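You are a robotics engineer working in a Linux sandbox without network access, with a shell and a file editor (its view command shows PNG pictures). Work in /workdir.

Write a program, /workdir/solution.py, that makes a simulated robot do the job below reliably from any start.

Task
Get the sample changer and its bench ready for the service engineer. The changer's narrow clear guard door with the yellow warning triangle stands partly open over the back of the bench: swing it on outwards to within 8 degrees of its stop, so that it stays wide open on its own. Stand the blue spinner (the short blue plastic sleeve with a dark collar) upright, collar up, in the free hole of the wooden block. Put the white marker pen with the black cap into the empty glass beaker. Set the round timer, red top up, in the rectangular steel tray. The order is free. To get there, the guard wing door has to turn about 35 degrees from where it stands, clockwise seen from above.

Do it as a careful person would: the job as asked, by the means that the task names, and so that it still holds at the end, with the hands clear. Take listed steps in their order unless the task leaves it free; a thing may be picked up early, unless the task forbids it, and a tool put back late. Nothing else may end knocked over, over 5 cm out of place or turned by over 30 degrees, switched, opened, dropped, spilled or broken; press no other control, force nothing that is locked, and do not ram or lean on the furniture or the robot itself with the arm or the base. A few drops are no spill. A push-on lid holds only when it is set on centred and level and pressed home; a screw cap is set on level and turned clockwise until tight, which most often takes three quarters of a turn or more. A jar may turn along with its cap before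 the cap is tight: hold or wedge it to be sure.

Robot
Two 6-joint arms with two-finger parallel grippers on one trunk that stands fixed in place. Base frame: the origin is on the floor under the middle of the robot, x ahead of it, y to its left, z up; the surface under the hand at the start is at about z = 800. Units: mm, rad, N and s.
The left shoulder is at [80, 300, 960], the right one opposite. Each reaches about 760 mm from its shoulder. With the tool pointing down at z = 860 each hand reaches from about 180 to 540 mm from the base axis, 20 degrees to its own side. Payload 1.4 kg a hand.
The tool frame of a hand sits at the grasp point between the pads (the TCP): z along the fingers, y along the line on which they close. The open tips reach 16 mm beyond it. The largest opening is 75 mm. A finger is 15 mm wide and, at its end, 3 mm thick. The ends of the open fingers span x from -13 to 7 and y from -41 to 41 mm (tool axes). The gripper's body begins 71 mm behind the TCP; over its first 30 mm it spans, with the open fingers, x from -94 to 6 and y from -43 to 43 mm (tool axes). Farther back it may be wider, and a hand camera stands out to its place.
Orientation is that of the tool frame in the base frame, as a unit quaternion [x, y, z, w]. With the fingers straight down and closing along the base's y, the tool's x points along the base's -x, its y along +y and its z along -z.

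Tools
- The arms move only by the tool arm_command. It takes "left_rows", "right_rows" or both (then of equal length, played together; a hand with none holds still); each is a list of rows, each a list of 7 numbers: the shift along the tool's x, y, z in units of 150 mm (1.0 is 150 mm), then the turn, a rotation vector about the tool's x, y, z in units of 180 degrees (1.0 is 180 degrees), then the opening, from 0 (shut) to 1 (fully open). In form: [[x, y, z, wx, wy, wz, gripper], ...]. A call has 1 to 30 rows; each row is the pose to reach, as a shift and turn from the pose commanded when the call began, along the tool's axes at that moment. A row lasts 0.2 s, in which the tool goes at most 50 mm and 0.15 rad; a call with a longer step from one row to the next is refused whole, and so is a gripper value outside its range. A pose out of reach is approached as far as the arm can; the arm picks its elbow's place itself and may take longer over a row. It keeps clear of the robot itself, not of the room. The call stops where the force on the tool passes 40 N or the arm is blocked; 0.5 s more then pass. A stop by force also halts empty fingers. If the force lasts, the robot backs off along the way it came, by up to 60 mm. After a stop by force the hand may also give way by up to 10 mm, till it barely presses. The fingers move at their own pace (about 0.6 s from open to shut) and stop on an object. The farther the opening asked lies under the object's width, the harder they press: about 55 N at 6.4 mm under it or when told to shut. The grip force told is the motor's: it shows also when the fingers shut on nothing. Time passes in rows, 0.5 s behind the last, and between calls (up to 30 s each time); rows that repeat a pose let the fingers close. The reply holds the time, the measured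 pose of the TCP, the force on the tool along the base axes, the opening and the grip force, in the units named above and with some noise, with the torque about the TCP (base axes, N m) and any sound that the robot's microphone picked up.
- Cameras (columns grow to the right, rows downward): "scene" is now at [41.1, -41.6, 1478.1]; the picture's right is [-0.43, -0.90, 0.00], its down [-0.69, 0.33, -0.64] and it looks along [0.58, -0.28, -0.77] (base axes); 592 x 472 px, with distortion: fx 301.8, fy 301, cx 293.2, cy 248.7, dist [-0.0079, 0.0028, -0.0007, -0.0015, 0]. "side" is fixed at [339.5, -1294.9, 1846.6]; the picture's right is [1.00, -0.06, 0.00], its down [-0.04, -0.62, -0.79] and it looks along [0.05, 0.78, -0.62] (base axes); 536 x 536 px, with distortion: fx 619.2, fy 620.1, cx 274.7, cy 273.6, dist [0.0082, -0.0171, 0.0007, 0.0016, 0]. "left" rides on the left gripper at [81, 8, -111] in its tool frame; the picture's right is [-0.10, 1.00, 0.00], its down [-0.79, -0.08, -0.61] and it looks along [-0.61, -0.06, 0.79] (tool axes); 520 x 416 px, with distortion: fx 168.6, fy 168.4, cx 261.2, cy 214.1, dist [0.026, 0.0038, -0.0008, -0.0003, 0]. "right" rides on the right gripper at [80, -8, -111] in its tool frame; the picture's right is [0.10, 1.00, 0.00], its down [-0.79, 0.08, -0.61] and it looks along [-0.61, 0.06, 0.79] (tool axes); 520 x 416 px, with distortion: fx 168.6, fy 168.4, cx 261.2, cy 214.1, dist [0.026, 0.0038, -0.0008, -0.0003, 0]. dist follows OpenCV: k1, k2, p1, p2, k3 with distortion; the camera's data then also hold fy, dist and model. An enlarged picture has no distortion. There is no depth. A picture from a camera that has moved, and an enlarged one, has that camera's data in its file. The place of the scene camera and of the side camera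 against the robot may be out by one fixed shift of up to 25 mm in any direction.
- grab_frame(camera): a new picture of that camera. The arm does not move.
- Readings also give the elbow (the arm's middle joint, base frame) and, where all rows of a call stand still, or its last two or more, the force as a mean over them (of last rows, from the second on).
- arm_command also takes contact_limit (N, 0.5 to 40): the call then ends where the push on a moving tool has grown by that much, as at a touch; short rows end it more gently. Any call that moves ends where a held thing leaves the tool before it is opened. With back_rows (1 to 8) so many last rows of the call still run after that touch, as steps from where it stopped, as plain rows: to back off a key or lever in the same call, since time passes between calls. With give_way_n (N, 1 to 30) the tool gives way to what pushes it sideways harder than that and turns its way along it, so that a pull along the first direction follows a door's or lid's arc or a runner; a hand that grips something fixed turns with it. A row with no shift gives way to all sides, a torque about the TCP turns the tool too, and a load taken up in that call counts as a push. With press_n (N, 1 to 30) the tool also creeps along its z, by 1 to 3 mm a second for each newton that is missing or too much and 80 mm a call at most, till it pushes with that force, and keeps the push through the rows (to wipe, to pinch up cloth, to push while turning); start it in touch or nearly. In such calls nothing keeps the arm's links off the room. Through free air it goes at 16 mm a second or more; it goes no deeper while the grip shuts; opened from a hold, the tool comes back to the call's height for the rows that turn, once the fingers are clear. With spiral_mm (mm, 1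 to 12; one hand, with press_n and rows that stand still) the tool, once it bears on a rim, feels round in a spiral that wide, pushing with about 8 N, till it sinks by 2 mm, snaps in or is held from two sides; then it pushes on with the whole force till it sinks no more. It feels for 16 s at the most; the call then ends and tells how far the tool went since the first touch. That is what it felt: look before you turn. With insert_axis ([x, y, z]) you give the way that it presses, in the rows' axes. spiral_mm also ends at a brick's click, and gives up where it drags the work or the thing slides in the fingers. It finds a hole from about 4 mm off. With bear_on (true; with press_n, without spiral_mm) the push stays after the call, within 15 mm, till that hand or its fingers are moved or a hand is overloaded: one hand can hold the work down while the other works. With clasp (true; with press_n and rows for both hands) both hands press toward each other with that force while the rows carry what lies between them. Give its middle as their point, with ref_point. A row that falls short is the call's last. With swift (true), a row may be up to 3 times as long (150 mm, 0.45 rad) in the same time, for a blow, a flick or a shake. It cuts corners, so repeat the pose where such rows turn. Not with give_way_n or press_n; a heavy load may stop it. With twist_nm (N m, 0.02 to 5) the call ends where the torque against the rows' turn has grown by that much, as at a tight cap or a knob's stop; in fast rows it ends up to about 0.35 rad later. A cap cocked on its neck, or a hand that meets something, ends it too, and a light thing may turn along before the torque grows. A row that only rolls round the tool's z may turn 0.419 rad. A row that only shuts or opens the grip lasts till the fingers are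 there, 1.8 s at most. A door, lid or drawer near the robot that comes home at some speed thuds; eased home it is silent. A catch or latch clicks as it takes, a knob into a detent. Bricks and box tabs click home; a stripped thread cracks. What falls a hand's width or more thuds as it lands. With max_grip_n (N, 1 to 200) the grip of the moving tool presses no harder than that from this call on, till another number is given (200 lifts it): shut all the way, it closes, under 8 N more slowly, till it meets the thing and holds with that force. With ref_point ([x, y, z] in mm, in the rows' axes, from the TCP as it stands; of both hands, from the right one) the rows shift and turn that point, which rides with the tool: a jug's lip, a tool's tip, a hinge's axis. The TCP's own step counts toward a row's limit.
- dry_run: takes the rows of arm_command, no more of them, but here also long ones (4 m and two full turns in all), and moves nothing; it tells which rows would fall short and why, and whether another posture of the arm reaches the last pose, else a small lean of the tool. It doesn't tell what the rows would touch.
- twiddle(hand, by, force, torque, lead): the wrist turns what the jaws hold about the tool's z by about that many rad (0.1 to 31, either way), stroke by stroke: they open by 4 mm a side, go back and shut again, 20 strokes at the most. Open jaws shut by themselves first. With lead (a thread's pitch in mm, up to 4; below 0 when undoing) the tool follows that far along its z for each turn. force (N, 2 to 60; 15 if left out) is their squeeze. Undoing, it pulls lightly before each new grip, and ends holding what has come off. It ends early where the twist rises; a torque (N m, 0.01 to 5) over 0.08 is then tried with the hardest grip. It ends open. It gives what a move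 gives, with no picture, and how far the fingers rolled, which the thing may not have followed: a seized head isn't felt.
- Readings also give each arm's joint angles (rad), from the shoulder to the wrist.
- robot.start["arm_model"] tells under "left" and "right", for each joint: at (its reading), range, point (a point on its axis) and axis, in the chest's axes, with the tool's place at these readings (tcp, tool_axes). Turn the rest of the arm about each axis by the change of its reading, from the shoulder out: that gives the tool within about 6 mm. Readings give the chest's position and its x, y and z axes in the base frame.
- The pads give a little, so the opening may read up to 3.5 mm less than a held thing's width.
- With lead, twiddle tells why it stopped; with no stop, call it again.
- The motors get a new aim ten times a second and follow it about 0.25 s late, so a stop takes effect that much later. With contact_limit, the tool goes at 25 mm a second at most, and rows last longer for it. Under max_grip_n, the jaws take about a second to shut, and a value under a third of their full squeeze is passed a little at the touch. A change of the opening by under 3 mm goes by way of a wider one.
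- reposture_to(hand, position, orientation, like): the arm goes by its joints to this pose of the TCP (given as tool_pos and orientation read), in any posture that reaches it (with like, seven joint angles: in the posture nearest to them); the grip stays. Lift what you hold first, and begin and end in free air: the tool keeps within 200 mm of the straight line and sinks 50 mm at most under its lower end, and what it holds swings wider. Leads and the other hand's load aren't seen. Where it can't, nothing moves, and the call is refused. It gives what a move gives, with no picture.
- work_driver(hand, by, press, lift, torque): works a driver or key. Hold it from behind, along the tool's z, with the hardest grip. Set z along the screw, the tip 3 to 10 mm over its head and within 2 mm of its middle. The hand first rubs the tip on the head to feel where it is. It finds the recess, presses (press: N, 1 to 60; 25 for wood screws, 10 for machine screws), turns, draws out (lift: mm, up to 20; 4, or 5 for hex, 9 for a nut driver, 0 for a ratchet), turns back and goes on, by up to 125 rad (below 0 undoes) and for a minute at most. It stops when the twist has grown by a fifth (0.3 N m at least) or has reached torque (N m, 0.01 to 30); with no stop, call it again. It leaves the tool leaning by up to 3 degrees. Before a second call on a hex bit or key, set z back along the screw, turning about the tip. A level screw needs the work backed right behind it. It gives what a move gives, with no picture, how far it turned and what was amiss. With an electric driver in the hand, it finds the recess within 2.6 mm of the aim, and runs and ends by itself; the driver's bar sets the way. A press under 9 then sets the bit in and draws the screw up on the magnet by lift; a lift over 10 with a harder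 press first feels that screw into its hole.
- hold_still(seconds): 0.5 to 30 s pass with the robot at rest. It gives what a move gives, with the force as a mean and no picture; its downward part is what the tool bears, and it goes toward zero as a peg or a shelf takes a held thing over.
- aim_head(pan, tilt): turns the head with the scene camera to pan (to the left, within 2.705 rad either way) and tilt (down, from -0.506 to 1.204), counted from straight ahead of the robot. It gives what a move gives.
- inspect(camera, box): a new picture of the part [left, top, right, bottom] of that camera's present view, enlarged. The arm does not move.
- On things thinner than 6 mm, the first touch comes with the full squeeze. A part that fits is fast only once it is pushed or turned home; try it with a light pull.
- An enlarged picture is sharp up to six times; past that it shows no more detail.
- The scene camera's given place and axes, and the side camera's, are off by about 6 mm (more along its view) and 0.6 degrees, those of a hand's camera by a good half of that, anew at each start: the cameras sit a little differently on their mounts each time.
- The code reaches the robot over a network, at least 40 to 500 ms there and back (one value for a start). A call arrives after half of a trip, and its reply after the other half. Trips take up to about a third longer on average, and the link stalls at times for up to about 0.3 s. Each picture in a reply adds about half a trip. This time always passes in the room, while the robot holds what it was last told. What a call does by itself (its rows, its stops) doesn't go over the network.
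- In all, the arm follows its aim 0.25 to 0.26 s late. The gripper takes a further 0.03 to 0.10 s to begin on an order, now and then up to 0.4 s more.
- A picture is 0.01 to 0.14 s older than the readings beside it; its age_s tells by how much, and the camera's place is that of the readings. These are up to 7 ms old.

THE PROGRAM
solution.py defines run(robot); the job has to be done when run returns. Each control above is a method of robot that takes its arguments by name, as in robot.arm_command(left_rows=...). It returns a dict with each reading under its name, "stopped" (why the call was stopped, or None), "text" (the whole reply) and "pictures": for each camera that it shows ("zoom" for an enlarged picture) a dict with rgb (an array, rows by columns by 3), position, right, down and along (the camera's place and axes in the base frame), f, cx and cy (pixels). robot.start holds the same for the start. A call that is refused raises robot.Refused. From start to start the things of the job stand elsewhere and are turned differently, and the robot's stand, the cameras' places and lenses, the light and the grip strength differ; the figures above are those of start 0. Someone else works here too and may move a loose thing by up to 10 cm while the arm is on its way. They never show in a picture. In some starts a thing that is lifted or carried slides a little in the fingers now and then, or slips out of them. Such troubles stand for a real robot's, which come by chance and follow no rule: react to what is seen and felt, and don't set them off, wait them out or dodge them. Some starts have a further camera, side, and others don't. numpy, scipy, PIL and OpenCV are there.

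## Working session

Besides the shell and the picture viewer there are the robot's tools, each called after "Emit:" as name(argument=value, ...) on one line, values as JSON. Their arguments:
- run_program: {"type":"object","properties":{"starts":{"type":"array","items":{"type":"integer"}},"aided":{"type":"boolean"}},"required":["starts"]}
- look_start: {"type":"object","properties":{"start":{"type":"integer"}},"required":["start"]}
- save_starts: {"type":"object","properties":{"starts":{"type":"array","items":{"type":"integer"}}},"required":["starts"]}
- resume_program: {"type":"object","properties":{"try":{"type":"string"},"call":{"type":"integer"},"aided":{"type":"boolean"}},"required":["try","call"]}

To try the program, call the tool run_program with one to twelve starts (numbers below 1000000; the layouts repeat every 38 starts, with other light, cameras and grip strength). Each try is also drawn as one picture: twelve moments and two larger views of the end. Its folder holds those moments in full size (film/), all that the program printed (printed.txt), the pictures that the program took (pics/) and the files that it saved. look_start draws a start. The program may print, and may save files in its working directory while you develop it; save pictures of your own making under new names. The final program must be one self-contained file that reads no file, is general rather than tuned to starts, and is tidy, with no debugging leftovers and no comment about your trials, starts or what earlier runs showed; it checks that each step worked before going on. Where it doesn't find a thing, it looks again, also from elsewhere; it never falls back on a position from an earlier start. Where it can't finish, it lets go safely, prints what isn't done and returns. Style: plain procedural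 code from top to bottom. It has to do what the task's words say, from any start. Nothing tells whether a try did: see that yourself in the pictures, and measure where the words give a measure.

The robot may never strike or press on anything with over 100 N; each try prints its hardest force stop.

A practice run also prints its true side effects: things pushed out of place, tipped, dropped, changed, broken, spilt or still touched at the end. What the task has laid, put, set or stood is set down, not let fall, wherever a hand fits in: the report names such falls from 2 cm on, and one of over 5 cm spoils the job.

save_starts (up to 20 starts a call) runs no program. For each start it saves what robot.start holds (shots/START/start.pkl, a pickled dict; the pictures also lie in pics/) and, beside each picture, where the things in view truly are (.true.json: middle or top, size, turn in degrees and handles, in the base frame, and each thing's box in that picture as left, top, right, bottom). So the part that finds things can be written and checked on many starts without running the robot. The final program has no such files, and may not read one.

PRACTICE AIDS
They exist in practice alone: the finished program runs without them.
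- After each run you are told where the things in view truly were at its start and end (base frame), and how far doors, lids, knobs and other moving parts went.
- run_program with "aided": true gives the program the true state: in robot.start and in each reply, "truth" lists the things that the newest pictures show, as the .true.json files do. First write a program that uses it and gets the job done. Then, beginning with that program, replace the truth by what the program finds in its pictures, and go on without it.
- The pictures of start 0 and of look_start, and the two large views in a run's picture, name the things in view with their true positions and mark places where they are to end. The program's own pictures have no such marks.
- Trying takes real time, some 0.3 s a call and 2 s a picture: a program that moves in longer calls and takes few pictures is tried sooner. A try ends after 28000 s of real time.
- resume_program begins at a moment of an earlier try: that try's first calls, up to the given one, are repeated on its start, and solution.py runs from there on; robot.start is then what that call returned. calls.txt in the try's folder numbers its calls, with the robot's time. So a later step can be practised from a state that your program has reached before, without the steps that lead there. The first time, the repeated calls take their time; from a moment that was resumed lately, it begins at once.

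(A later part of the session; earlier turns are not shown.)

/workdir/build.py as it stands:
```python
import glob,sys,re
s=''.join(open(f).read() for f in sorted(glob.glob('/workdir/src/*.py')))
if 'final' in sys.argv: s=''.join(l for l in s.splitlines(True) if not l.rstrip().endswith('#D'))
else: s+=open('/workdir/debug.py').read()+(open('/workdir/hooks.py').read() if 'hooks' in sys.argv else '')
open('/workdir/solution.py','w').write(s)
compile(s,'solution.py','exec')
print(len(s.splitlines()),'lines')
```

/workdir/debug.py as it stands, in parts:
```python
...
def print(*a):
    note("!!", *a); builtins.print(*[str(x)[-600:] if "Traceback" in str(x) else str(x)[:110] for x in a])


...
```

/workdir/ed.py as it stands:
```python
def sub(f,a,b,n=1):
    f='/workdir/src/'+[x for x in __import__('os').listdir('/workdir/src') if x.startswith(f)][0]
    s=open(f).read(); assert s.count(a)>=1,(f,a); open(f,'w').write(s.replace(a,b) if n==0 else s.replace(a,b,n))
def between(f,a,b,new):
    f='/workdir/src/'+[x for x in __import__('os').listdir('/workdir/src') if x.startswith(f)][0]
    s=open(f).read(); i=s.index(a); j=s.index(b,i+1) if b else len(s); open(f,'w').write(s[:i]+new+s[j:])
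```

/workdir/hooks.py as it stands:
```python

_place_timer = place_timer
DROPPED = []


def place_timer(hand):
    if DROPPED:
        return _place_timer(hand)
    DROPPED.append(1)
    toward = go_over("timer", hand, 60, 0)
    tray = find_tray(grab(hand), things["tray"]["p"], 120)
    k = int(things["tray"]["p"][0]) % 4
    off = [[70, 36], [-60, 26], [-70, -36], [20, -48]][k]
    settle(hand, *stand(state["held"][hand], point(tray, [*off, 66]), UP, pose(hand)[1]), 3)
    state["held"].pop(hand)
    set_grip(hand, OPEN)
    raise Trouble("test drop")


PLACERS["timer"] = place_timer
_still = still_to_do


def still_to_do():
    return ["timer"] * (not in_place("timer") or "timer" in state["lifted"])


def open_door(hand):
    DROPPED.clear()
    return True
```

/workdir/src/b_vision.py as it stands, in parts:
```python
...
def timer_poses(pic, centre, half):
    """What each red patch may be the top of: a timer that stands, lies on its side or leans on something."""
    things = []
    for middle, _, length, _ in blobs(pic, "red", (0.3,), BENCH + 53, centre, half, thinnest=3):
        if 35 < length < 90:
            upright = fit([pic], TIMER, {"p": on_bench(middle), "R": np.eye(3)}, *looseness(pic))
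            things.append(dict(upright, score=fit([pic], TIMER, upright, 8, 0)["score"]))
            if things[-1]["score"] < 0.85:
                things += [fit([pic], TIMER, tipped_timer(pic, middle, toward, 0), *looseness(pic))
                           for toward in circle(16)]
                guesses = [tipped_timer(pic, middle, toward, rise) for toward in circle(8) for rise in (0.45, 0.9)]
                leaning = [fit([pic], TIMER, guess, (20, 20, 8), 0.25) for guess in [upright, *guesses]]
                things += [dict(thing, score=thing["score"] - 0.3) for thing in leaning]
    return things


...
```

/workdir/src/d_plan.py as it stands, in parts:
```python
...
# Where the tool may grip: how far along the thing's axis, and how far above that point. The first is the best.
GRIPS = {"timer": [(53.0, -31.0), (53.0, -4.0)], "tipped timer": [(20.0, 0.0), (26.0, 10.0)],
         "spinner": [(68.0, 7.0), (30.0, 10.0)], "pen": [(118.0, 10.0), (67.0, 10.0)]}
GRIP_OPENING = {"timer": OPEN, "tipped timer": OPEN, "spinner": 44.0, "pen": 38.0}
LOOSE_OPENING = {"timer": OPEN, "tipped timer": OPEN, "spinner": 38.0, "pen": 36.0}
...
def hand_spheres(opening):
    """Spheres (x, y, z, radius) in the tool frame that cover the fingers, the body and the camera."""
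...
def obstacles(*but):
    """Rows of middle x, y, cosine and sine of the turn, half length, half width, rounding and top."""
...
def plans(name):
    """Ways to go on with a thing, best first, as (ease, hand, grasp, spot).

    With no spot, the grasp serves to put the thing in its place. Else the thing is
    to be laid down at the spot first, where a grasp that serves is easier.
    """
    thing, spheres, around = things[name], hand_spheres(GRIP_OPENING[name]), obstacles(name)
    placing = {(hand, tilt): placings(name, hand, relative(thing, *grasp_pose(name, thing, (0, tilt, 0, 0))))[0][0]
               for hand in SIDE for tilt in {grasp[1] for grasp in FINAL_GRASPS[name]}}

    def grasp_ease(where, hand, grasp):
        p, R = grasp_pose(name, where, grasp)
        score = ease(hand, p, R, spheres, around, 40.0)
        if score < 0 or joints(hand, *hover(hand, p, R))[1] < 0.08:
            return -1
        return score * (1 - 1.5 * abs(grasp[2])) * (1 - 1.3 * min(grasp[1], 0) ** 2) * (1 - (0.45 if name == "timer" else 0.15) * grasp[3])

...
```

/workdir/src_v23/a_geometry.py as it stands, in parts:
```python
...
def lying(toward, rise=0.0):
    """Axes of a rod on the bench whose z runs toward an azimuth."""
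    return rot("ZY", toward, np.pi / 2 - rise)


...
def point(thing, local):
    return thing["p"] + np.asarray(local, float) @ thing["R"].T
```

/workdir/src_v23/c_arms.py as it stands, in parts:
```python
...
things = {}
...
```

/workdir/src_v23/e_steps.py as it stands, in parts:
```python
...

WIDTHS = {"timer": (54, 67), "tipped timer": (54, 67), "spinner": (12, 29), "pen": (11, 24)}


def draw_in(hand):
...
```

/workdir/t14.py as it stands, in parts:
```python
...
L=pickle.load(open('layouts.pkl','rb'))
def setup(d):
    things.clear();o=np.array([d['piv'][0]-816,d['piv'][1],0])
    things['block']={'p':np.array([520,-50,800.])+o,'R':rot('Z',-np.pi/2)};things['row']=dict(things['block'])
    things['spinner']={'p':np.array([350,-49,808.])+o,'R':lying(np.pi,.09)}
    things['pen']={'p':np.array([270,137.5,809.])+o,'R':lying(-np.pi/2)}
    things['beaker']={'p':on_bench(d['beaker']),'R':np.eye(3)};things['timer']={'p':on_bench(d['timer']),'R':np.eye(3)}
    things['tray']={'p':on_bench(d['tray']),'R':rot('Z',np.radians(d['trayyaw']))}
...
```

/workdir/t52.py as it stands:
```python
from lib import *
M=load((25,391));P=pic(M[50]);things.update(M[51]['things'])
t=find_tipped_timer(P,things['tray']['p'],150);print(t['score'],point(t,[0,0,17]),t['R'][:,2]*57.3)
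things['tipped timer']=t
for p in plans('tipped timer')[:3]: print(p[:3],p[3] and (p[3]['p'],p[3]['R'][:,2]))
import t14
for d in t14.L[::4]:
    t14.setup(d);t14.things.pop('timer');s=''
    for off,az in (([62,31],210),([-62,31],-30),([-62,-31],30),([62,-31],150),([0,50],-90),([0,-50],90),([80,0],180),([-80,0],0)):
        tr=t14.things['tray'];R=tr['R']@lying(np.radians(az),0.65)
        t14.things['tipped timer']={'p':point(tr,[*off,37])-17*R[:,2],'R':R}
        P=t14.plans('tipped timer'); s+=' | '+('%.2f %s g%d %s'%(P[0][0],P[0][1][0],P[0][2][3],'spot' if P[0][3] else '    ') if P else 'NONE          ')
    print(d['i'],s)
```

```bash
cd /workdir && cat > e20.py <<'EOF'
from ed import *
sub('b','thing["score"] - 0.3) for thing in leaning','thing["score"] - 0.2) for thing in leaning')
sub('e','''WIDTHS = {"timer": (54, 67), "tipped timer": (54, 67), "spinner": (12, 29), "pen": (11, 24)}

''','')
sub('d','GRIP_OPENING =','''WIDTHS = {"timer": (54, 67), "tipped timer": (54, 67), "spinner": (12, 29), "pen": (11, 24)}
GRIP_OPENING =''')
sub('d','''    thing, spheres, around = things[name], hand_spheres(GRIP_OPENING[name]), obstacles(name)
''','''    thing, around = things[name], obstacles(name)
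    spheres = np.vstack([hand_spheres(GRIP_OPENING[name]), hand_spheres(np.mean(WIDTHS[name]))])
''')
sub('d','(26.0, 10.0)','(26.0, 14.0)')
EOF
python3 e20.py; sed -n '/--- moving things/,+4p' src/e_steps.py; cat >> t52.py <<'EOF'
print('lying against a wall')
for d in t14.L[::6]:
    t14.setup(d);t14.things.pop('timer');s=''
    for off,az in (([0,31],0),([0,-31],0),([0,31],180),([30,-31],180),([66,0],90),([-66,0],-90),([0,0],45),([0,0],200)):
        tr=t14.things['tray'];R=tr['R']@lying(np.radians(az),0)
        t14.things['tipped timer']={'p':point(tr,[*off,31])-28*R[:,2],'R':R}
        P=t14.plans('tipped timer'); s+=' | '+('%.2f %s g%d %s'%(P[0][0],P[0][1][0],P[0][2][3],'spot' if P[0][3] else '    ') if P else 'NONE          ')
    print(d['i'],s)
EOF
python3 t52.py | tail -19
```

```text
# ---------------------------------------------------------------- moving things


def draw_in(hand):
    """Leave the start pose: up first, as the fingers may stand in or beside something."""
(np.float64(0.2233260893919775), 'right', (3.141592653589793, 0.0, 0.0, 1)) (array([ 354.7, -167.7,  827.3]), array([-0.4,  0.7,  0.6]))
0  | 0.13 r g1 spot | 0.26 r g1      | 0.20 r g1 spot | 0.14 r g1 spot | 0.59 r g1      | 0.31 r g1      | 0.23 r g1 spot | 0.33 r g1 spot
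4  | 0.42 r g1      | 0.21 r g1 spot | 0.43 r g1      | 0.21 r g1 spot | 0.25 r g1 spot | 0.24 r g1 spot | 0.68 r g1      | 0.73 r g1     
8  | 0.22 r g1 spot | 0.40 r g1      | 0.20 r g1 spot | 0.40 r g1      | 0.24 r g1 spot | 0.23 r g1 spot | 0.75 r g1      | 0.76 r g1     
12  | 0.21 r g1 spot | 0.22 r g1 spot | 0.22 r g1      | 0.20 r g1 spot | 0.29 r g1      | 0.59 r g1      | 0.28 r g1 spot | 0.31 r g1 spot
16  | 0.20 r g1 spot | 0.42 r g1      | 0.22 r g1 spot | 0.41 r g1      | 0.24 r g1 spot | 0.24 r g1 spot | 0.74 r g1      | 0.74 r g1     
20  | 0.42 r g1      | 0.40 l g1      | 0.41 r g1      | 0.07 r g1 spot | 0.25 r g1 spot | 0.23 r g1 spot | 0.12 l g1 spot | 0.35 r g1 spot
24  | 0.41 r g1      | 0.20 r g1 spot | 0.41 r g1      | 0.20 r g1 spot | 0.23 r g1 spot | 0.23 r g1 spot | 0.75 r g1      | 0.74 r g1     
28  | 0.43 r g1      | 0.36 r g1      | 0.42 r g1      | 0.23 r g1 spot | 0.59 r g1      | 0.26 r g1 spot | 0.34 r g1 spot | 0.69 r g1     
32  | 0.15 r g1 spot | 0.42 r g1      | 0.22 r g1 spot | 0.42 r g1      | 0.23 r g1 spot | 0.24 r g1 spot | 0.24 r g1 spot | 0.35 r g1 spot
36  | 0.42 r g1      | 0.21 r g1 spot | 0.43 r g1      | 0.20 r g1 spot | 0.27 r g1 spot | 0.25 r g1 spot | 0.63 r g1      | 0.73 r g1     
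lying against a wall
0  | 0.05 r g1 spot | 0.05 r g1 spot | 0.06 r g1 spot | 0.05 r g1 spot | 0.06 r g1 spot | 0.06 r g1 spot | 0.34 r g1 spot | 0.27 r g1 spot
6  | 0.05 r g1 spot | 0.06 r g1 spot | 0.04 r g1 spot | 0.05 r g1 spot | 0.06 r g1 spot | 0.06 r g1 spot | 0.32 r g1 spot | 0.26 r g1 spot
12  | 0.06 r g1 spot | 0.06 r g1 spot | 0.06 r g1 spot | 0.06 r g1 spot | 0.06 r g1 spot | 0.05 r g1 spot | 0.37 r g1 spot | 0.26 r g1 spot
18  | 0.06 r g1 spot | 0.05 r g1 spot | 0.06 r g1 spot | 0.05 r g1 spot | 0.06 r g1 spot | 0.06 r g1 spot | 0.34 r g1 spot | 0.28 r g1 spot
24  | 0.05 r g1 spot | 0.06 r g1 spot | 0.05 r g1 spot | 0.06 r g1 spot | 0.06 r g1 spot | 0.05 r g1 spot | 0.35 r g1 spot | 0.24 r g1 spot
30  | 0.05 r g1 spot | 0.06 r g1 spot | 0.05 r g1 spot | 0.06 r g1 spot | 0.05 r g1 spot | 0.05 r g1 spot | 0.35 r g1 spot | 0.27 r g1 spot
36  | 0.06 r g1 spot | 0.06 r g1 spot | 0.05 r g1 spot | 0.06 r g1 spot | 0.06 r g1 spot | 0.05 r g1 spot | 0.36 r g1 spot | 0.27 r g1 spot
```

```bash
cd /workdir && python3 - <<'EOF'
from ed import *
sub('d','(0.45 if name == "timer" else 0.15)','(0.45 if "timer" in name else 0.15)')
EOF
python3 build.py hooks
```

```text
1609 lines
```

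Emit:
run_program(starts=[220,99,44,433,269,110], aided=true)

```text
start 220: the program ran to its end; ended at 127 s after 83 calls; force stops 0; side effects: none; picture: runs/027_start220/film.png
truly, at the start (base frame, mm): guard wing door middle [761.0, -108.0, 1194.0], turned to 65.0 degrees (shut 0.0, open 100.0); spare spinner middle [313.0, -49.0, 811.0], turned -90.0 degrees; free spinner block hole top [520.0, -140.0, 806.0], turned -90.0 degrees; marker pen middle [270.0, 70.0, 809.0], turned -90.0 degrees; lab beaker middle [399.0, 68.0, 847.0], turned -152.0 degrees; kitchen timer middle [391.0, -132.0, 817.0], turned 53.0 degrees; parts tray middle [332.0, -386.0, 812.0], turned 58.0 degrees; filled blue-capped tube middle [505.0, 294.0, 895.0], turned -90.0 degrees; filled green-capped tube middle [505.0, 262.0, 895.0], turned -90.0 degrees; filled yellow-capped tube middle [505.0, 230.0, 895.0], turned -90.0 degrees; tube rack middle [505.0, 230.0, 835.0], turned -90.0 degrees; depth gauge middle [530.0, -260.0, 865.0], turned -90.0 degrees; empty white-capped tube middle [505.0, 198.0, 895.0], turned -90.0 degrees; tube cap middle [505.0, 262.0, 982.0], turned -90.0 degrees; tube cap middle [505.0, 230.0, 982.0], turned -90.0 degrees; vial cap middle [535.0, -386.0, 861.0], turned -90.0 degrees
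truly, at the end (base frame, mm): guard wing door middle [761.0, -108.0, 1194.0], turned to 65.0 degrees (shut 0.0, open 100.0); spare spinner middle [313.0, -49.0, 811.0], turned -90.0 degrees; free spinner block hole top [520.0, -140.0, 806.0], turned -90.0 degrees; marker pen middle [270.0, 70.0, 809.0], turned -90.0 degrees; lab beaker middle [399.0, 68.0, 847.0], turned -152.0 degrees; kitchen timer middle [329.0, -392.0, 821.0], turned 122.0 degrees; parts tray middle [329.0, -392.0, 812.0], turned 57.0 degrees; dial middle [329.0, -392.0, 852.0], turned to 0.2 degrees (shut 0.0, open 355.0)
truly, parts that move: guard wing door turns from 0 (shut) to 100 (open) degrees: 65 at the start, 65 to 65 on the way, 65 at the end; dial turns from 0 (shut) to 355 (open) degrees: 0 at the start, 0 to 0.2 on the way, 0.2 at the end
timer: test drop
All done.

start 99: the program ran to its end; ended at 110 s after 82 calls; force stops 0; side effects: none; picture: runs/027_start99/film.png
truly, at the start (base frame, mm): guard wing door middle [811.0, -108.0, 1194.0], turned to 65.0 degrees (shut 0.0, open 100.0); spare spinner middle [363.0, -49.0, 811.0], turned -90.0 degrees; free spinner block hole top [570.0, -140.0, 806.0], turned -90.0 degrees; marker pen middle [320.0, 70.0, 809.0], turned -90.0 degrees; lab beaker middle [451.0, 103.0, 847.0], turned 174.0 degrees; kitchen timer middle [406.0, -275.0, 817.0], turned -81.0 degrees; parts tray middle [358.0, -471.0, 812.0], turned -68.0 degrees; dial middle [406.0, -275.0, 848.0], turned to 0.0 degrees (shut 0.0, open 355.0); filled blue-capped tube middle [555.0, 294.0, 895.0], turned -90.0 degrees; filled red-capped tube middle [555.0, 326.0, 895.0], turned -90.0 degrees; filled green-capped tube middle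 [555.0, 262.0, 895.0], turned -90.0 degrees; filled yellow-capped tube middle [555.0, 230.0, 895.0], turned -90.0 degrees; tube rack middle [555.0, 230.0, 835.0], turned -90.0 degrees; tube cap middle [555.0, 294.0, 982.0], turned -90.0 degrees; tube cap middle [555.0, 326.0, 982.0], turned -90.0 degrees; empty white-capped tube middle [555.0, 198.0, 895.0], turned -90.0 degrees
truly, at the end (base frame, mm): guard wing door middle [811.0, -108.0, 1194.0], turned to 65.0 degrees (shut 0.0, open 100.0); spare spinner middle [363.0, -49.0, 811.0], turned -90.0 degrees; free spinner block hole top [570.0, -140.0, 806.0], turned -90.0 degrees; marker pen middle [320.0, 70.0, 809.0], turned -90.0 degrees; lab beaker middle [451.0, 103.0, 847.0], turned 174.0 degrees; kitchen timer middle [361.0, -476.0, 821.0], turned -109.0 degrees; parts tray middle [358.0, -471.0, 812.0], turned -68.0 degrees; dial middle [361.0, -476.0, 852.0], turned to 0.2 degrees (shut 0.0, open 355.0)
truly, parts that move: guard wing door turns from 0 (shut) to 100 (open) degrees: 65 at the start, 65 to 65 on the way, 65 at the end; dial turns from 0 (shut) to 355 (open) degrees: 0 at the start, 0 to 0.2 on the way, 0.2 at the end
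timer: it slipped from the fingers
All done.

start 44: the program ran to its end; ended at 149 s after 119 calls; force stops 0; side effects: none; picture: runs/027_start44/film.png
truly, at the start (base frame, mm): guard wing door middle [761.0, -108.0, 1194.0], turned to 65.0 degrees (shut 0.0, open 100.0); spare spinner middle [313.0, -49.0, 811.0], turned -90.0 degrees; free spinner block hole top [520.0, -140.0, 806.0], turned -90.0 degrees; marker pen middle [270.0, 70.0, 809.0], turned -90.0 degrees; lab beaker middle [431.0, 14.0, 847.0], turned -168.0 degrees; kitchen timer middle [257.0, -138.0, 817.0], turned -54.0 degrees; parts tray middle [354.0, -366.0, 812.0], turned 96.0 degrees; filled blue-capped tube middle [505.0, 294.0, 895.0], turned -90.0 degrees; filled red-capped tube middle [505.0, 326.0, 895.0], turned -90.0 degrees; filled green-capped tube middle [505.0, 262.0, 895.0], turned -90.0 degrees; filled yellow-capped tube middle [505.0, 230.0, 895.0], turned -90.0 degrees; tube rack middle [505.0, 230.0, 835.0], turned -90.0 degrees; depth gauge middle [530.0, -260.0, 865.0], turned -90.0 degrees; tube cap middle [505.0, 294.0, 982.0], turned -90.0 degrees; empty white-capped tube middle [505.0, 198.0, 895.0], turned -90.0 degrees; tube cap middle [505.0, 326.0, 982.0], turned -90.0 degrees
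truly, at the end (base frame, mm): guard wing door middle [761.0, -108.0, 1194.0], turned to 65.0 degrees (shut 0.0, open 100.0); spare spinner middle [313.0, -49.0, 811.0], turned -90.0 degrees; free spinner block hole top [520.0, -140.0, 806.0], turned -90.0 degrees; marker pen middle [270.0, 70.0, 809.0], turned -90.0 degrees; lab beaker middle [431.0, 14.0, 847.0], turned -168.0 degrees; kitchen timer middle [349.0, -371.0, 821.0], turned -167.0 degrees; parts tray middle [352.0, -366.0, 812.0], turned 96.0 degrees; dial middle [349.0, -371.0, 852.0], turned to 0.2 degrees (shut 0.0, open 355.0)
truly, parts that move: guard wing door turns from 0 (shut) to 100 (open) degrees: 65 at the start, 65 to 65 on the way, 65 at the end; dial turns from 0 (shut) to 355 (open) degrees: 0 at the start, 0 to 0.6 on the way, 0.2 at the end; top bench drawer slides from 0 (shut) to 380 (open) mm: 0 at the start, 0 to 0 on the way, 0 at the end
timer: test drop
timer: it slipped from the fingers
All done.

start 433: the program ran to its end; ended at 94 s after 88 calls; force stops 0; side effects: none; picture: runs/027_start433/film.png
truly, at the start (base frame, mm): guard wing door middle [811.0, -108.0, 1194.0], turned to 65.0 degrees (shut 0.0, open 100.0); spare spinner middle [363.0, -49.0, 811.0], turned -90.0 degrees; free spinner block hole top [570.0, -140.0, 806.0], turned -90.0 degrees; marker pen middle [320.0, 70.0, 809.0], turned -90.0 degrees; lab beaker middle [409.0, 53.0, 847.0], turned 59.0 degrees; kitchen timer middle [409.0, -190.0, 817.0], turned 31.0 degrees; parts tray middle [358.0, -435.0, 812.0], turned -149.0 degrees; dial middle [409.0, -190.0, 848.0], turned to 0.0 degrees (shut 0.0, open 355.0); filled blue-capped tube middle [555.0, 294.0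, 895.0], turned -90.0 degrees; filled red-capped tube middle [555.0, 326.0, 895.0], turned -90.0 degrees; filled green-capped tube middle [555.0, 262.0, 895.0], turned -90.0 degrees; filled yellow-capped tube middle [555.0, 230.0, 895.0], turned -90.0 degrees; tube rack middle [555.0, 230.0, 835.0], turned -90.0 degrees; empty white-capped tube middle [555.0, 198.0, 895.0], turned -90.0 degrees; depth gauge middle [580.0, -260.0, 865.0], turned -90.0 degrees; tube cap middle [555.0, 230.0, 982.0], turned -90.0 degrees
truly, at the end (base frame, mm): guard wing door middle [811.0, -108.0, 1194.0], turned to 65.0 degrees (shut 0.0, open 100.0); spare spinner middle [363.0, -49.0, 811.0], turned -90.0 degrees; free spinner block hole top [570.0, -140.0, 806.0], turned -90.0 degrees; marker pen middle [320.0, 70.0, 809.0], turned -90.0 degrees; lab beaker middle [409.0, 53.0, 847.0], turned 59.0 degrees; kitchen timer middle [355.0, -440.0, 821.0], turned -88.0 degrees; parts tray middle [356.0, -434.0, 812.0], turned -150.0 degrees; dial middle [355.0, -440.0, 852.0], turned to 0.0 degrees (shut 0.0, open 355.0)
truly, parts that move: guard wing door turns from 0 (shut) to 100 (open) degrees: 65 at the start, 65 to 65 on the way, 65 at the end; dial turns from 0 (shut) to 355 (open) degrees: 0 at the start, 0 to 0.1 on the way, 0 at the end
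timer: test drop
All done.

start 269: the program ran to its end; ended at 199 s after 154 calls; force stops 0; side effects: none; picture: runs/027_start269/film.png
truly, at the start (base frame, mm): guard wing door middle [761.0, -108.0, 1194.0], turned to 65.0 degrees (shut 0.0, open 100.0); spare spinner middle [313.0, -49.0, 811.0], turned -90.0 degrees; free spinner block hole top [520.0, -140.0, 806.0], turned -90.0 degrees; marker pen middle [270.0, 70.0, 809.0], turned -90.0 degrees; lab beaker middle [406.0, -32.0, 847.0], turned -78.0 degrees; kitchen timer middle [301.0, -197.0, 817.0], turned 55.0 degrees; parts tray middle [366.0, -524.0, 812.0], turned 23.0 degrees; filled blue-capped tube middle [505.0, 294.0, 895.0], turned -90.0 degrees; filled red-capped tube middle [505.0, 326.0, 895.0], turned -90.0 degrees; filled green-capped tube middle [505.0, 262.0, 895.0], turned -90.0 degrees; filled yellow-capped tube middle [505.0, 230.0, 895.0], turned -90.0 degrees; tube rack middle [505.0, 230.0, 835.0], turned -90.0 degrees; depth gauge middle [530.0, -260.0, 865.0], turned -90.0 degrees; dial middle [301.0, -197.0, 848.0], turned to 0.0 degrees (shut 0.0, open 355.0); tube cap middle [505.0, 294.0, 982.0], turned -90.0 degrees; empty white-capped tube middle [505.0, 198.0, 895.0], turned -90.0 degrees
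truly, at the end (base frame, mm): guard wing door middle [761.0, -108.0, 1194.0], turned to 65.0 degrees (shut 0.0, open 100.0); spare spinner middle [313.0, -49.0, 811.0], turned -90.0 degrees; free spinner block hole top [520.0, -140.0, 806.0], turned -90.0 degrees; marker pen middle [270.0, 70.0, 809.0], turned -90.0 degrees; lab beaker middle [406.0, -32.0, 847.0], turned -78.0 degrees; kitchen timer middle [361.0, -508.0, 821.0], turned -151.0 degrees; parts tray middle [367.0, -525.0, 812.0], turned 23.0 degrees; dial middle [361.0, -508.0, 852.0], turned to 0.2 degrees (shut 0.0, open 355.0)
truly, parts that move: guard wing door turns from 0 (shut) to 100 (open) degrees: 65 at the start, 65 to 65 on the way, 65 at the end; dial turns from 0 (shut) to 355 (open) degrees: 0 at the start, 0 to 0.4 on the way, 0.2 at the end; mixer switch turns from -12 (shut) to 12 (open) degrees: -12 at the start, -12 to -12 on the way, -12 at the end; rubber mixer cup slides from 0 (shut) to 4 (open) mm: -0 at the start, -0 to -0 on the way, -0 at the end
timer: test drop
All done.

start 110: the program ran to its end; ended at 169 s after 177 calls; force stops 0; side effects: none; picture: runs/027_start110/film.png
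truly, at the start (base frame, mm): guard wing door middle [761.0, -108.0, 1194.0], turned to 65.0 degrees (shut 0.0, open 100.0); spare spinner middle [313.0, -49.0, 811.0], turned -90.0 degrees; free spinner block hole top [520.0, -140.0, 806.0], turned -90.0 degrees; marker pen middle [270.0, 70.0, 809.0], turned -90.0 degrees; lab beaker middle [416.0, -36.0, 847.0], turned -173.0 degrees; kitchen timer middle [372.0, -210.0, 817.0], turned 57.0 degrees; parts tray middle [373.0, -452.0, 812.0], turned -92.0 degrees; dial middle [372.0, -210.0, 848.0], turned to 0.0 degrees (shut 0.0, open 355.0); filled blue-capped tube middle [505.0, 294.0, 895.0], turned -90.0 degrees; filled green-capped tube middle [505.0, 262.0, 895.0], turned -90.0 degrees; filled yellow-capped tube middle [505.0, 230.0, 895.0], turned -90.0 degrees; tube rack middle [505.0, 230.0, 835.0], turned -90.0 degrees; depth gauge middle [530.0, -260.0, 865.0], turned -90.0 degrees; tube cap middle [505.0, 294.0, 982.0], turned -90.0 degrees; empty white-capped tube middle [505.0, 198.0, 895.0], turned -90.0 degrees; tube cap middle [505.0, 262.0, 982.0], turned -90.0 degrees
truly, at the end (base frame, mm): guard wing door middle [761.0, -108.0, 1194.0], turned to 65.0 degrees (shut 0.0, open 100.0); spare spinner middle [313.0, -49.0, 811.0], turned -90.0 degrees; free spinner block hole top [520.0, -140.0, 806.0], turned -90.0 degrees; marker pen middle [270.0, 70.0, 809.0], turned -90.0 degrees; lab beaker middle [416.0, -36.0, 847.0], turned -173.0 degrees; kitchen timer middle [373.0, -456.0, 821.0], turned -8.0 degrees; parts tray middle [373.0, -452.0, 812.0], turned -92.0 degrees; dial middle [373.0, -456.0, 852.0], turned to 0.6 degrees (shut 0.0, open 355.0)
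truly, parts that move: guard wing door turns from 0 (shut) to 100 (open) degrees: 65 at the start, 65 to 65 on the way, 65 at the end; dial turns from 0 (shut) to 355 (open) degrees: 0 at the start, 0 to 0.6 on the way, 0.6 at the end; mixer switch turns from -12 (shut) to 12 (open) degrees: -12 at the start, -12 to -12 on the way, -12 at the end; rubber mixer cup slides from 0 (shut) to 4 (open) mm: -0 at the start, -0 to -0 on the way, -0 at the end
timer: it is not where it was seen
timer: test drop
All done.
```

```bash
cd /workdir && for s in 148 110; do grep -E "seen beaker|plan|confirm|depth" runs/024_start$s/log.txt | cut -c1-130; done; sed -n '/confirm beaker/,/seen tray/p' runs/024_start148/log.txt | cut -c1-170
```

```text
[19 18] seen beaker {p [409.4 -37.  800. ] x [57.2  2.4  0. ] z [-0.   0.  57.3] s 0.86} err [-6.6 -1. ]
[25 18] seen beaker {p [409.5 -37.  800. ] x [57.2  2.5  0. ] z [-0.   0.  57.3] s 0.86} err [-6.5 -1. ]
[27 18] plan (1.06 timer right (2.09 -0.30 0.00 0) None)
[46 44] confirm tray ([  0. -14.   0.] [ 0.   0.  57.3] 0.81)
[62 62] seen beaker {p [410.5 -29.7 800. ] x [57.3 -0.3  0. ] z [-0.   0.  57.3] s 0.87} err [-5.5  6.3]
[64 62] plan (0.17 spinner right (3.14 -0.30 0.00 1) {p [257.8 -26.7 808. ] x [  0.8  -5.1 -57.1] z [  9.2 -56.3   5.2] s 0.83})
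[99 112] seen beaker {p [415.6 -37.4 800. ] x [57.3  1.7  0. ] z [-0.   0.  57.3] s 0.85} err [-4.4 10.6]
[101 112] plan (0.91 spinner right (0.00 0.52 0.00 0) None)
[122 140] confirm block ([  4.1 -10.1   9.5] [-1.5  0.1 57.3] 0.89)
[138 156] depth 51.80
[151 170] seen beaker {p [415.5 -39.6 800. ] x [57.3 -1.5  0. ] z [-0.   0.  57.3] s 0.85} err [-4.5  8.4]
[153 170] plan (-0.82 pen left (0.00 0.00 0.00 0) {p [348.6 188.3 809. ] x [  0.    0.  -57.3] z [-19.  -54.1  -0. ] s 0.72})
[183 214] seen beaker {p [421.2 -36.7 800. ] x [57.3 -1.6  0. ] z [-0.   0.  57.3] s 0.85} err [ 1.2 11.3]
[185 214] plan (-0.38 pen left (0.00 0.52 0.00 0) None)
[203 241] confirm beaker ([ 6.5  4.3 -3.9] [-1.5 -2.  57.2] 0.64)
[207 253] depth 90.27
[219 267] seen beaker {p [424.2 -40.5 800. ] x [57.3 -1.1  0. ] z [-0.   0.  57.3] s 0.80} err [ 0.2 11.5]
[244 308] seen beaker {p [419.8 -43.  800. ] x [57.3 -2.3  0. ] z [-0.   0.  57.3] s 0.79} err [-4.2  9. ]
[19 17] seen beaker {p [412.3 -39.7 800. ] x [57.3 -2.2  0. ] z [-0.   0.  57.3] s 0.88} err [-3.7 -3.7]
[25 17] seen beaker {p [412.3 -39.7 800. ] x [57.3  1.2  0. ] z [-0.   0.  57.3] s 0.85} err [-3.7 -3.7]
[27 17] plan (1.06 timer right (2.09 -0.30 0.00 0) None)
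[45 38] seen beaker {p [412.7 -30.1 800. ] x [57.3  1.2  0. ] z [-0.   0.  57.3] s 0.86} err [-3.3  5.9]
[47 38] plan (1.06 timer right (4.45 -0.30 0.00 0) None)
[68 64] confirm tray ([-12.  -8.   0.] [ 0.   0.  57.3] 0.70)
[83 81] seen beaker {p [415.2 -33.3 800. ] x [57.3  1.6  0. ] z [-0.   0.  57.3] s 0.86} err [-0.8  2.7]
[85 81] plan (0.17 spinner right (3.14 -0.30 0.00 1) {p [262.3 -28.7 808. ] x [  0.8  -5.1 -57.1] z [  8.5 -56.4   5.2] s 0.82})
[122 131] seen beaker {p [414.2 -38.7 800. ] x [57.3 -0.5  0. ] z [-0.   0.  57.3] s 0.84} err [-3.8  9.3]
[124 131] plan (0.73 spinner right (0.00 0.52 0.00 0) None)
[144 156] confirm block ([ 4.2 -5.1  9.8] [-2.4 -0.2 57.2] 0.91)
[158 171] depth 52.36
[171 184] seen beaker {p [415.1 -42.2 800. ] x [57.2 -2.4  0. ] z [-0.   0.  57.3] s 0.84} err [-2.9  5.8]
[173 184] plan (-0.82 pen left (0.00 0.00 0.00 0) {p [350.  186.6 809. ] x [  0.    0.  -57.3] z [-19.7 -53.8  -0. ] s 0.74})
[203 226] seen beaker {p [420.3 -38.  800. ] x [57.2 -2.8  0. ] z [-0.   0.  57.3] s 0.83} err [ 2.3 10. ]
[205 226] plan (-0.38 pen left (0.00 0.52 0.00 0) None)
[225 254] confirm beaker ([ 4.2  4.5 -5. ] [-0.7 -1.6 57.3] 0.57)
[230 266] depth 90.75
[242 280] seen beaker {p [422.6 -40.8 800. ] x [57.3 -1.   0. ] z [-0.   0.  57.3] s 0.79} err [ 0.6 10.2]
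[267 318] seen beaker {p [418.9 -45.4 800. ] x [57.3  1.1  0. ] z [-0.   0.  57.3] s 0.78} err [-3.1  5.6]
[203 241] confirm beaker ([ 6.5  4.3 -3.9] [-1.5 -2.  57.2] 0.64)
    #204 mv l n7 to [ 457.3  -41.8 1026.5] err [-2.   1.  11.3] rot 1.5 F [-6.6  7.1 -4.5] open 18.8  
    #205 mv l n1 to [ 457.3  -41.8 1026.5] err [ 0.8 -1.3  0.5] rot 0.3 F [-7.3  7.3 -4.9] open 18.8  
    #206 mv l n11 to [437.5 -39.2 944.9] err [ 2.2  0.4 -6.1] rot 0.8 F [ 5.5 -7.   1.2] open 18.8 {'contact_limit': 20} 
    #207 mv l n1 to [429.1 -37.4 895.1] err [ 7.1 -2.9 21. ] rot 2.3 F [ 2.5 -3.1  2.8] open 18.8 press 
[207 253] depth 90.27
    #208 mv l n4 to [436.2 -40.3 916.1] err [-1.   1.1 -1.7] rot 0.6 F [ 0.2 -0.4  0.6] open 35.8 {'max_grip_n': 200} 
    #209 mv l n3 to [419.4 -37.1 951.1] err [ -1.9   2.2 -15.1] rot 2.0 F [ 1.3  0.9 -1.8] open 35.8  
    #210 mv l n2 to [419.4 -37.1 951.1] err [-1.   0.2 -1.7] rot 0.3 F [-0.3  1.1 -1.8] open 35.8  
[210 256] way room 26 lift 80 0
    #212 mv l n4 to [ 418.4  -36.9 1029.4] err [-2.1 -1.4  1.3] rot 0.3 F [-1.2  3.  -4.7] open 35.8  
    #213 mv l n25 to [ 315.6  544.  1074.9] err [-0.5  1.6  0.6] rot 0.8 F [-1.3 -1.4 -1.7] open 35.8  
    #214 mv l n16 to [  26.6  557.4 1084.1] err [-0.2  4.2  2.3] rot 0.2 F [1.2 2.1 2.8] open 35.8  
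[215 267] seen tray {p [ 379.9 -439.5  800. ] x [ 0.9 57.3  0. ] z [ 0.   0.  57.3] s 0.89} err [ 6.9 12.5]
```

```bash
cd /workdir && python3 build.py final && wc -l solution.py && awk 'length>120' solution.py; grep -n -i "log(\|#D\|debug\|hook\|truth" solution.py; python3 -c "import ast;ast.parse(open('solution.py').read())"; python3 -m pyflakes solution.py 2>&1 | head
```

```text
1463 lines
1463 solution.py
        return score * (1 - 1.5 * abs(grasp[2])) * (1 - 1.3 * min(grasp[1], 0) ** 2) * (1 - (0.45 if "timer" in name else 0.15) * grasp[3])
151:        tint = np.log(some[:, [0, 2]] / some[:, [1]])
python3.13: No module named pyflakes
```

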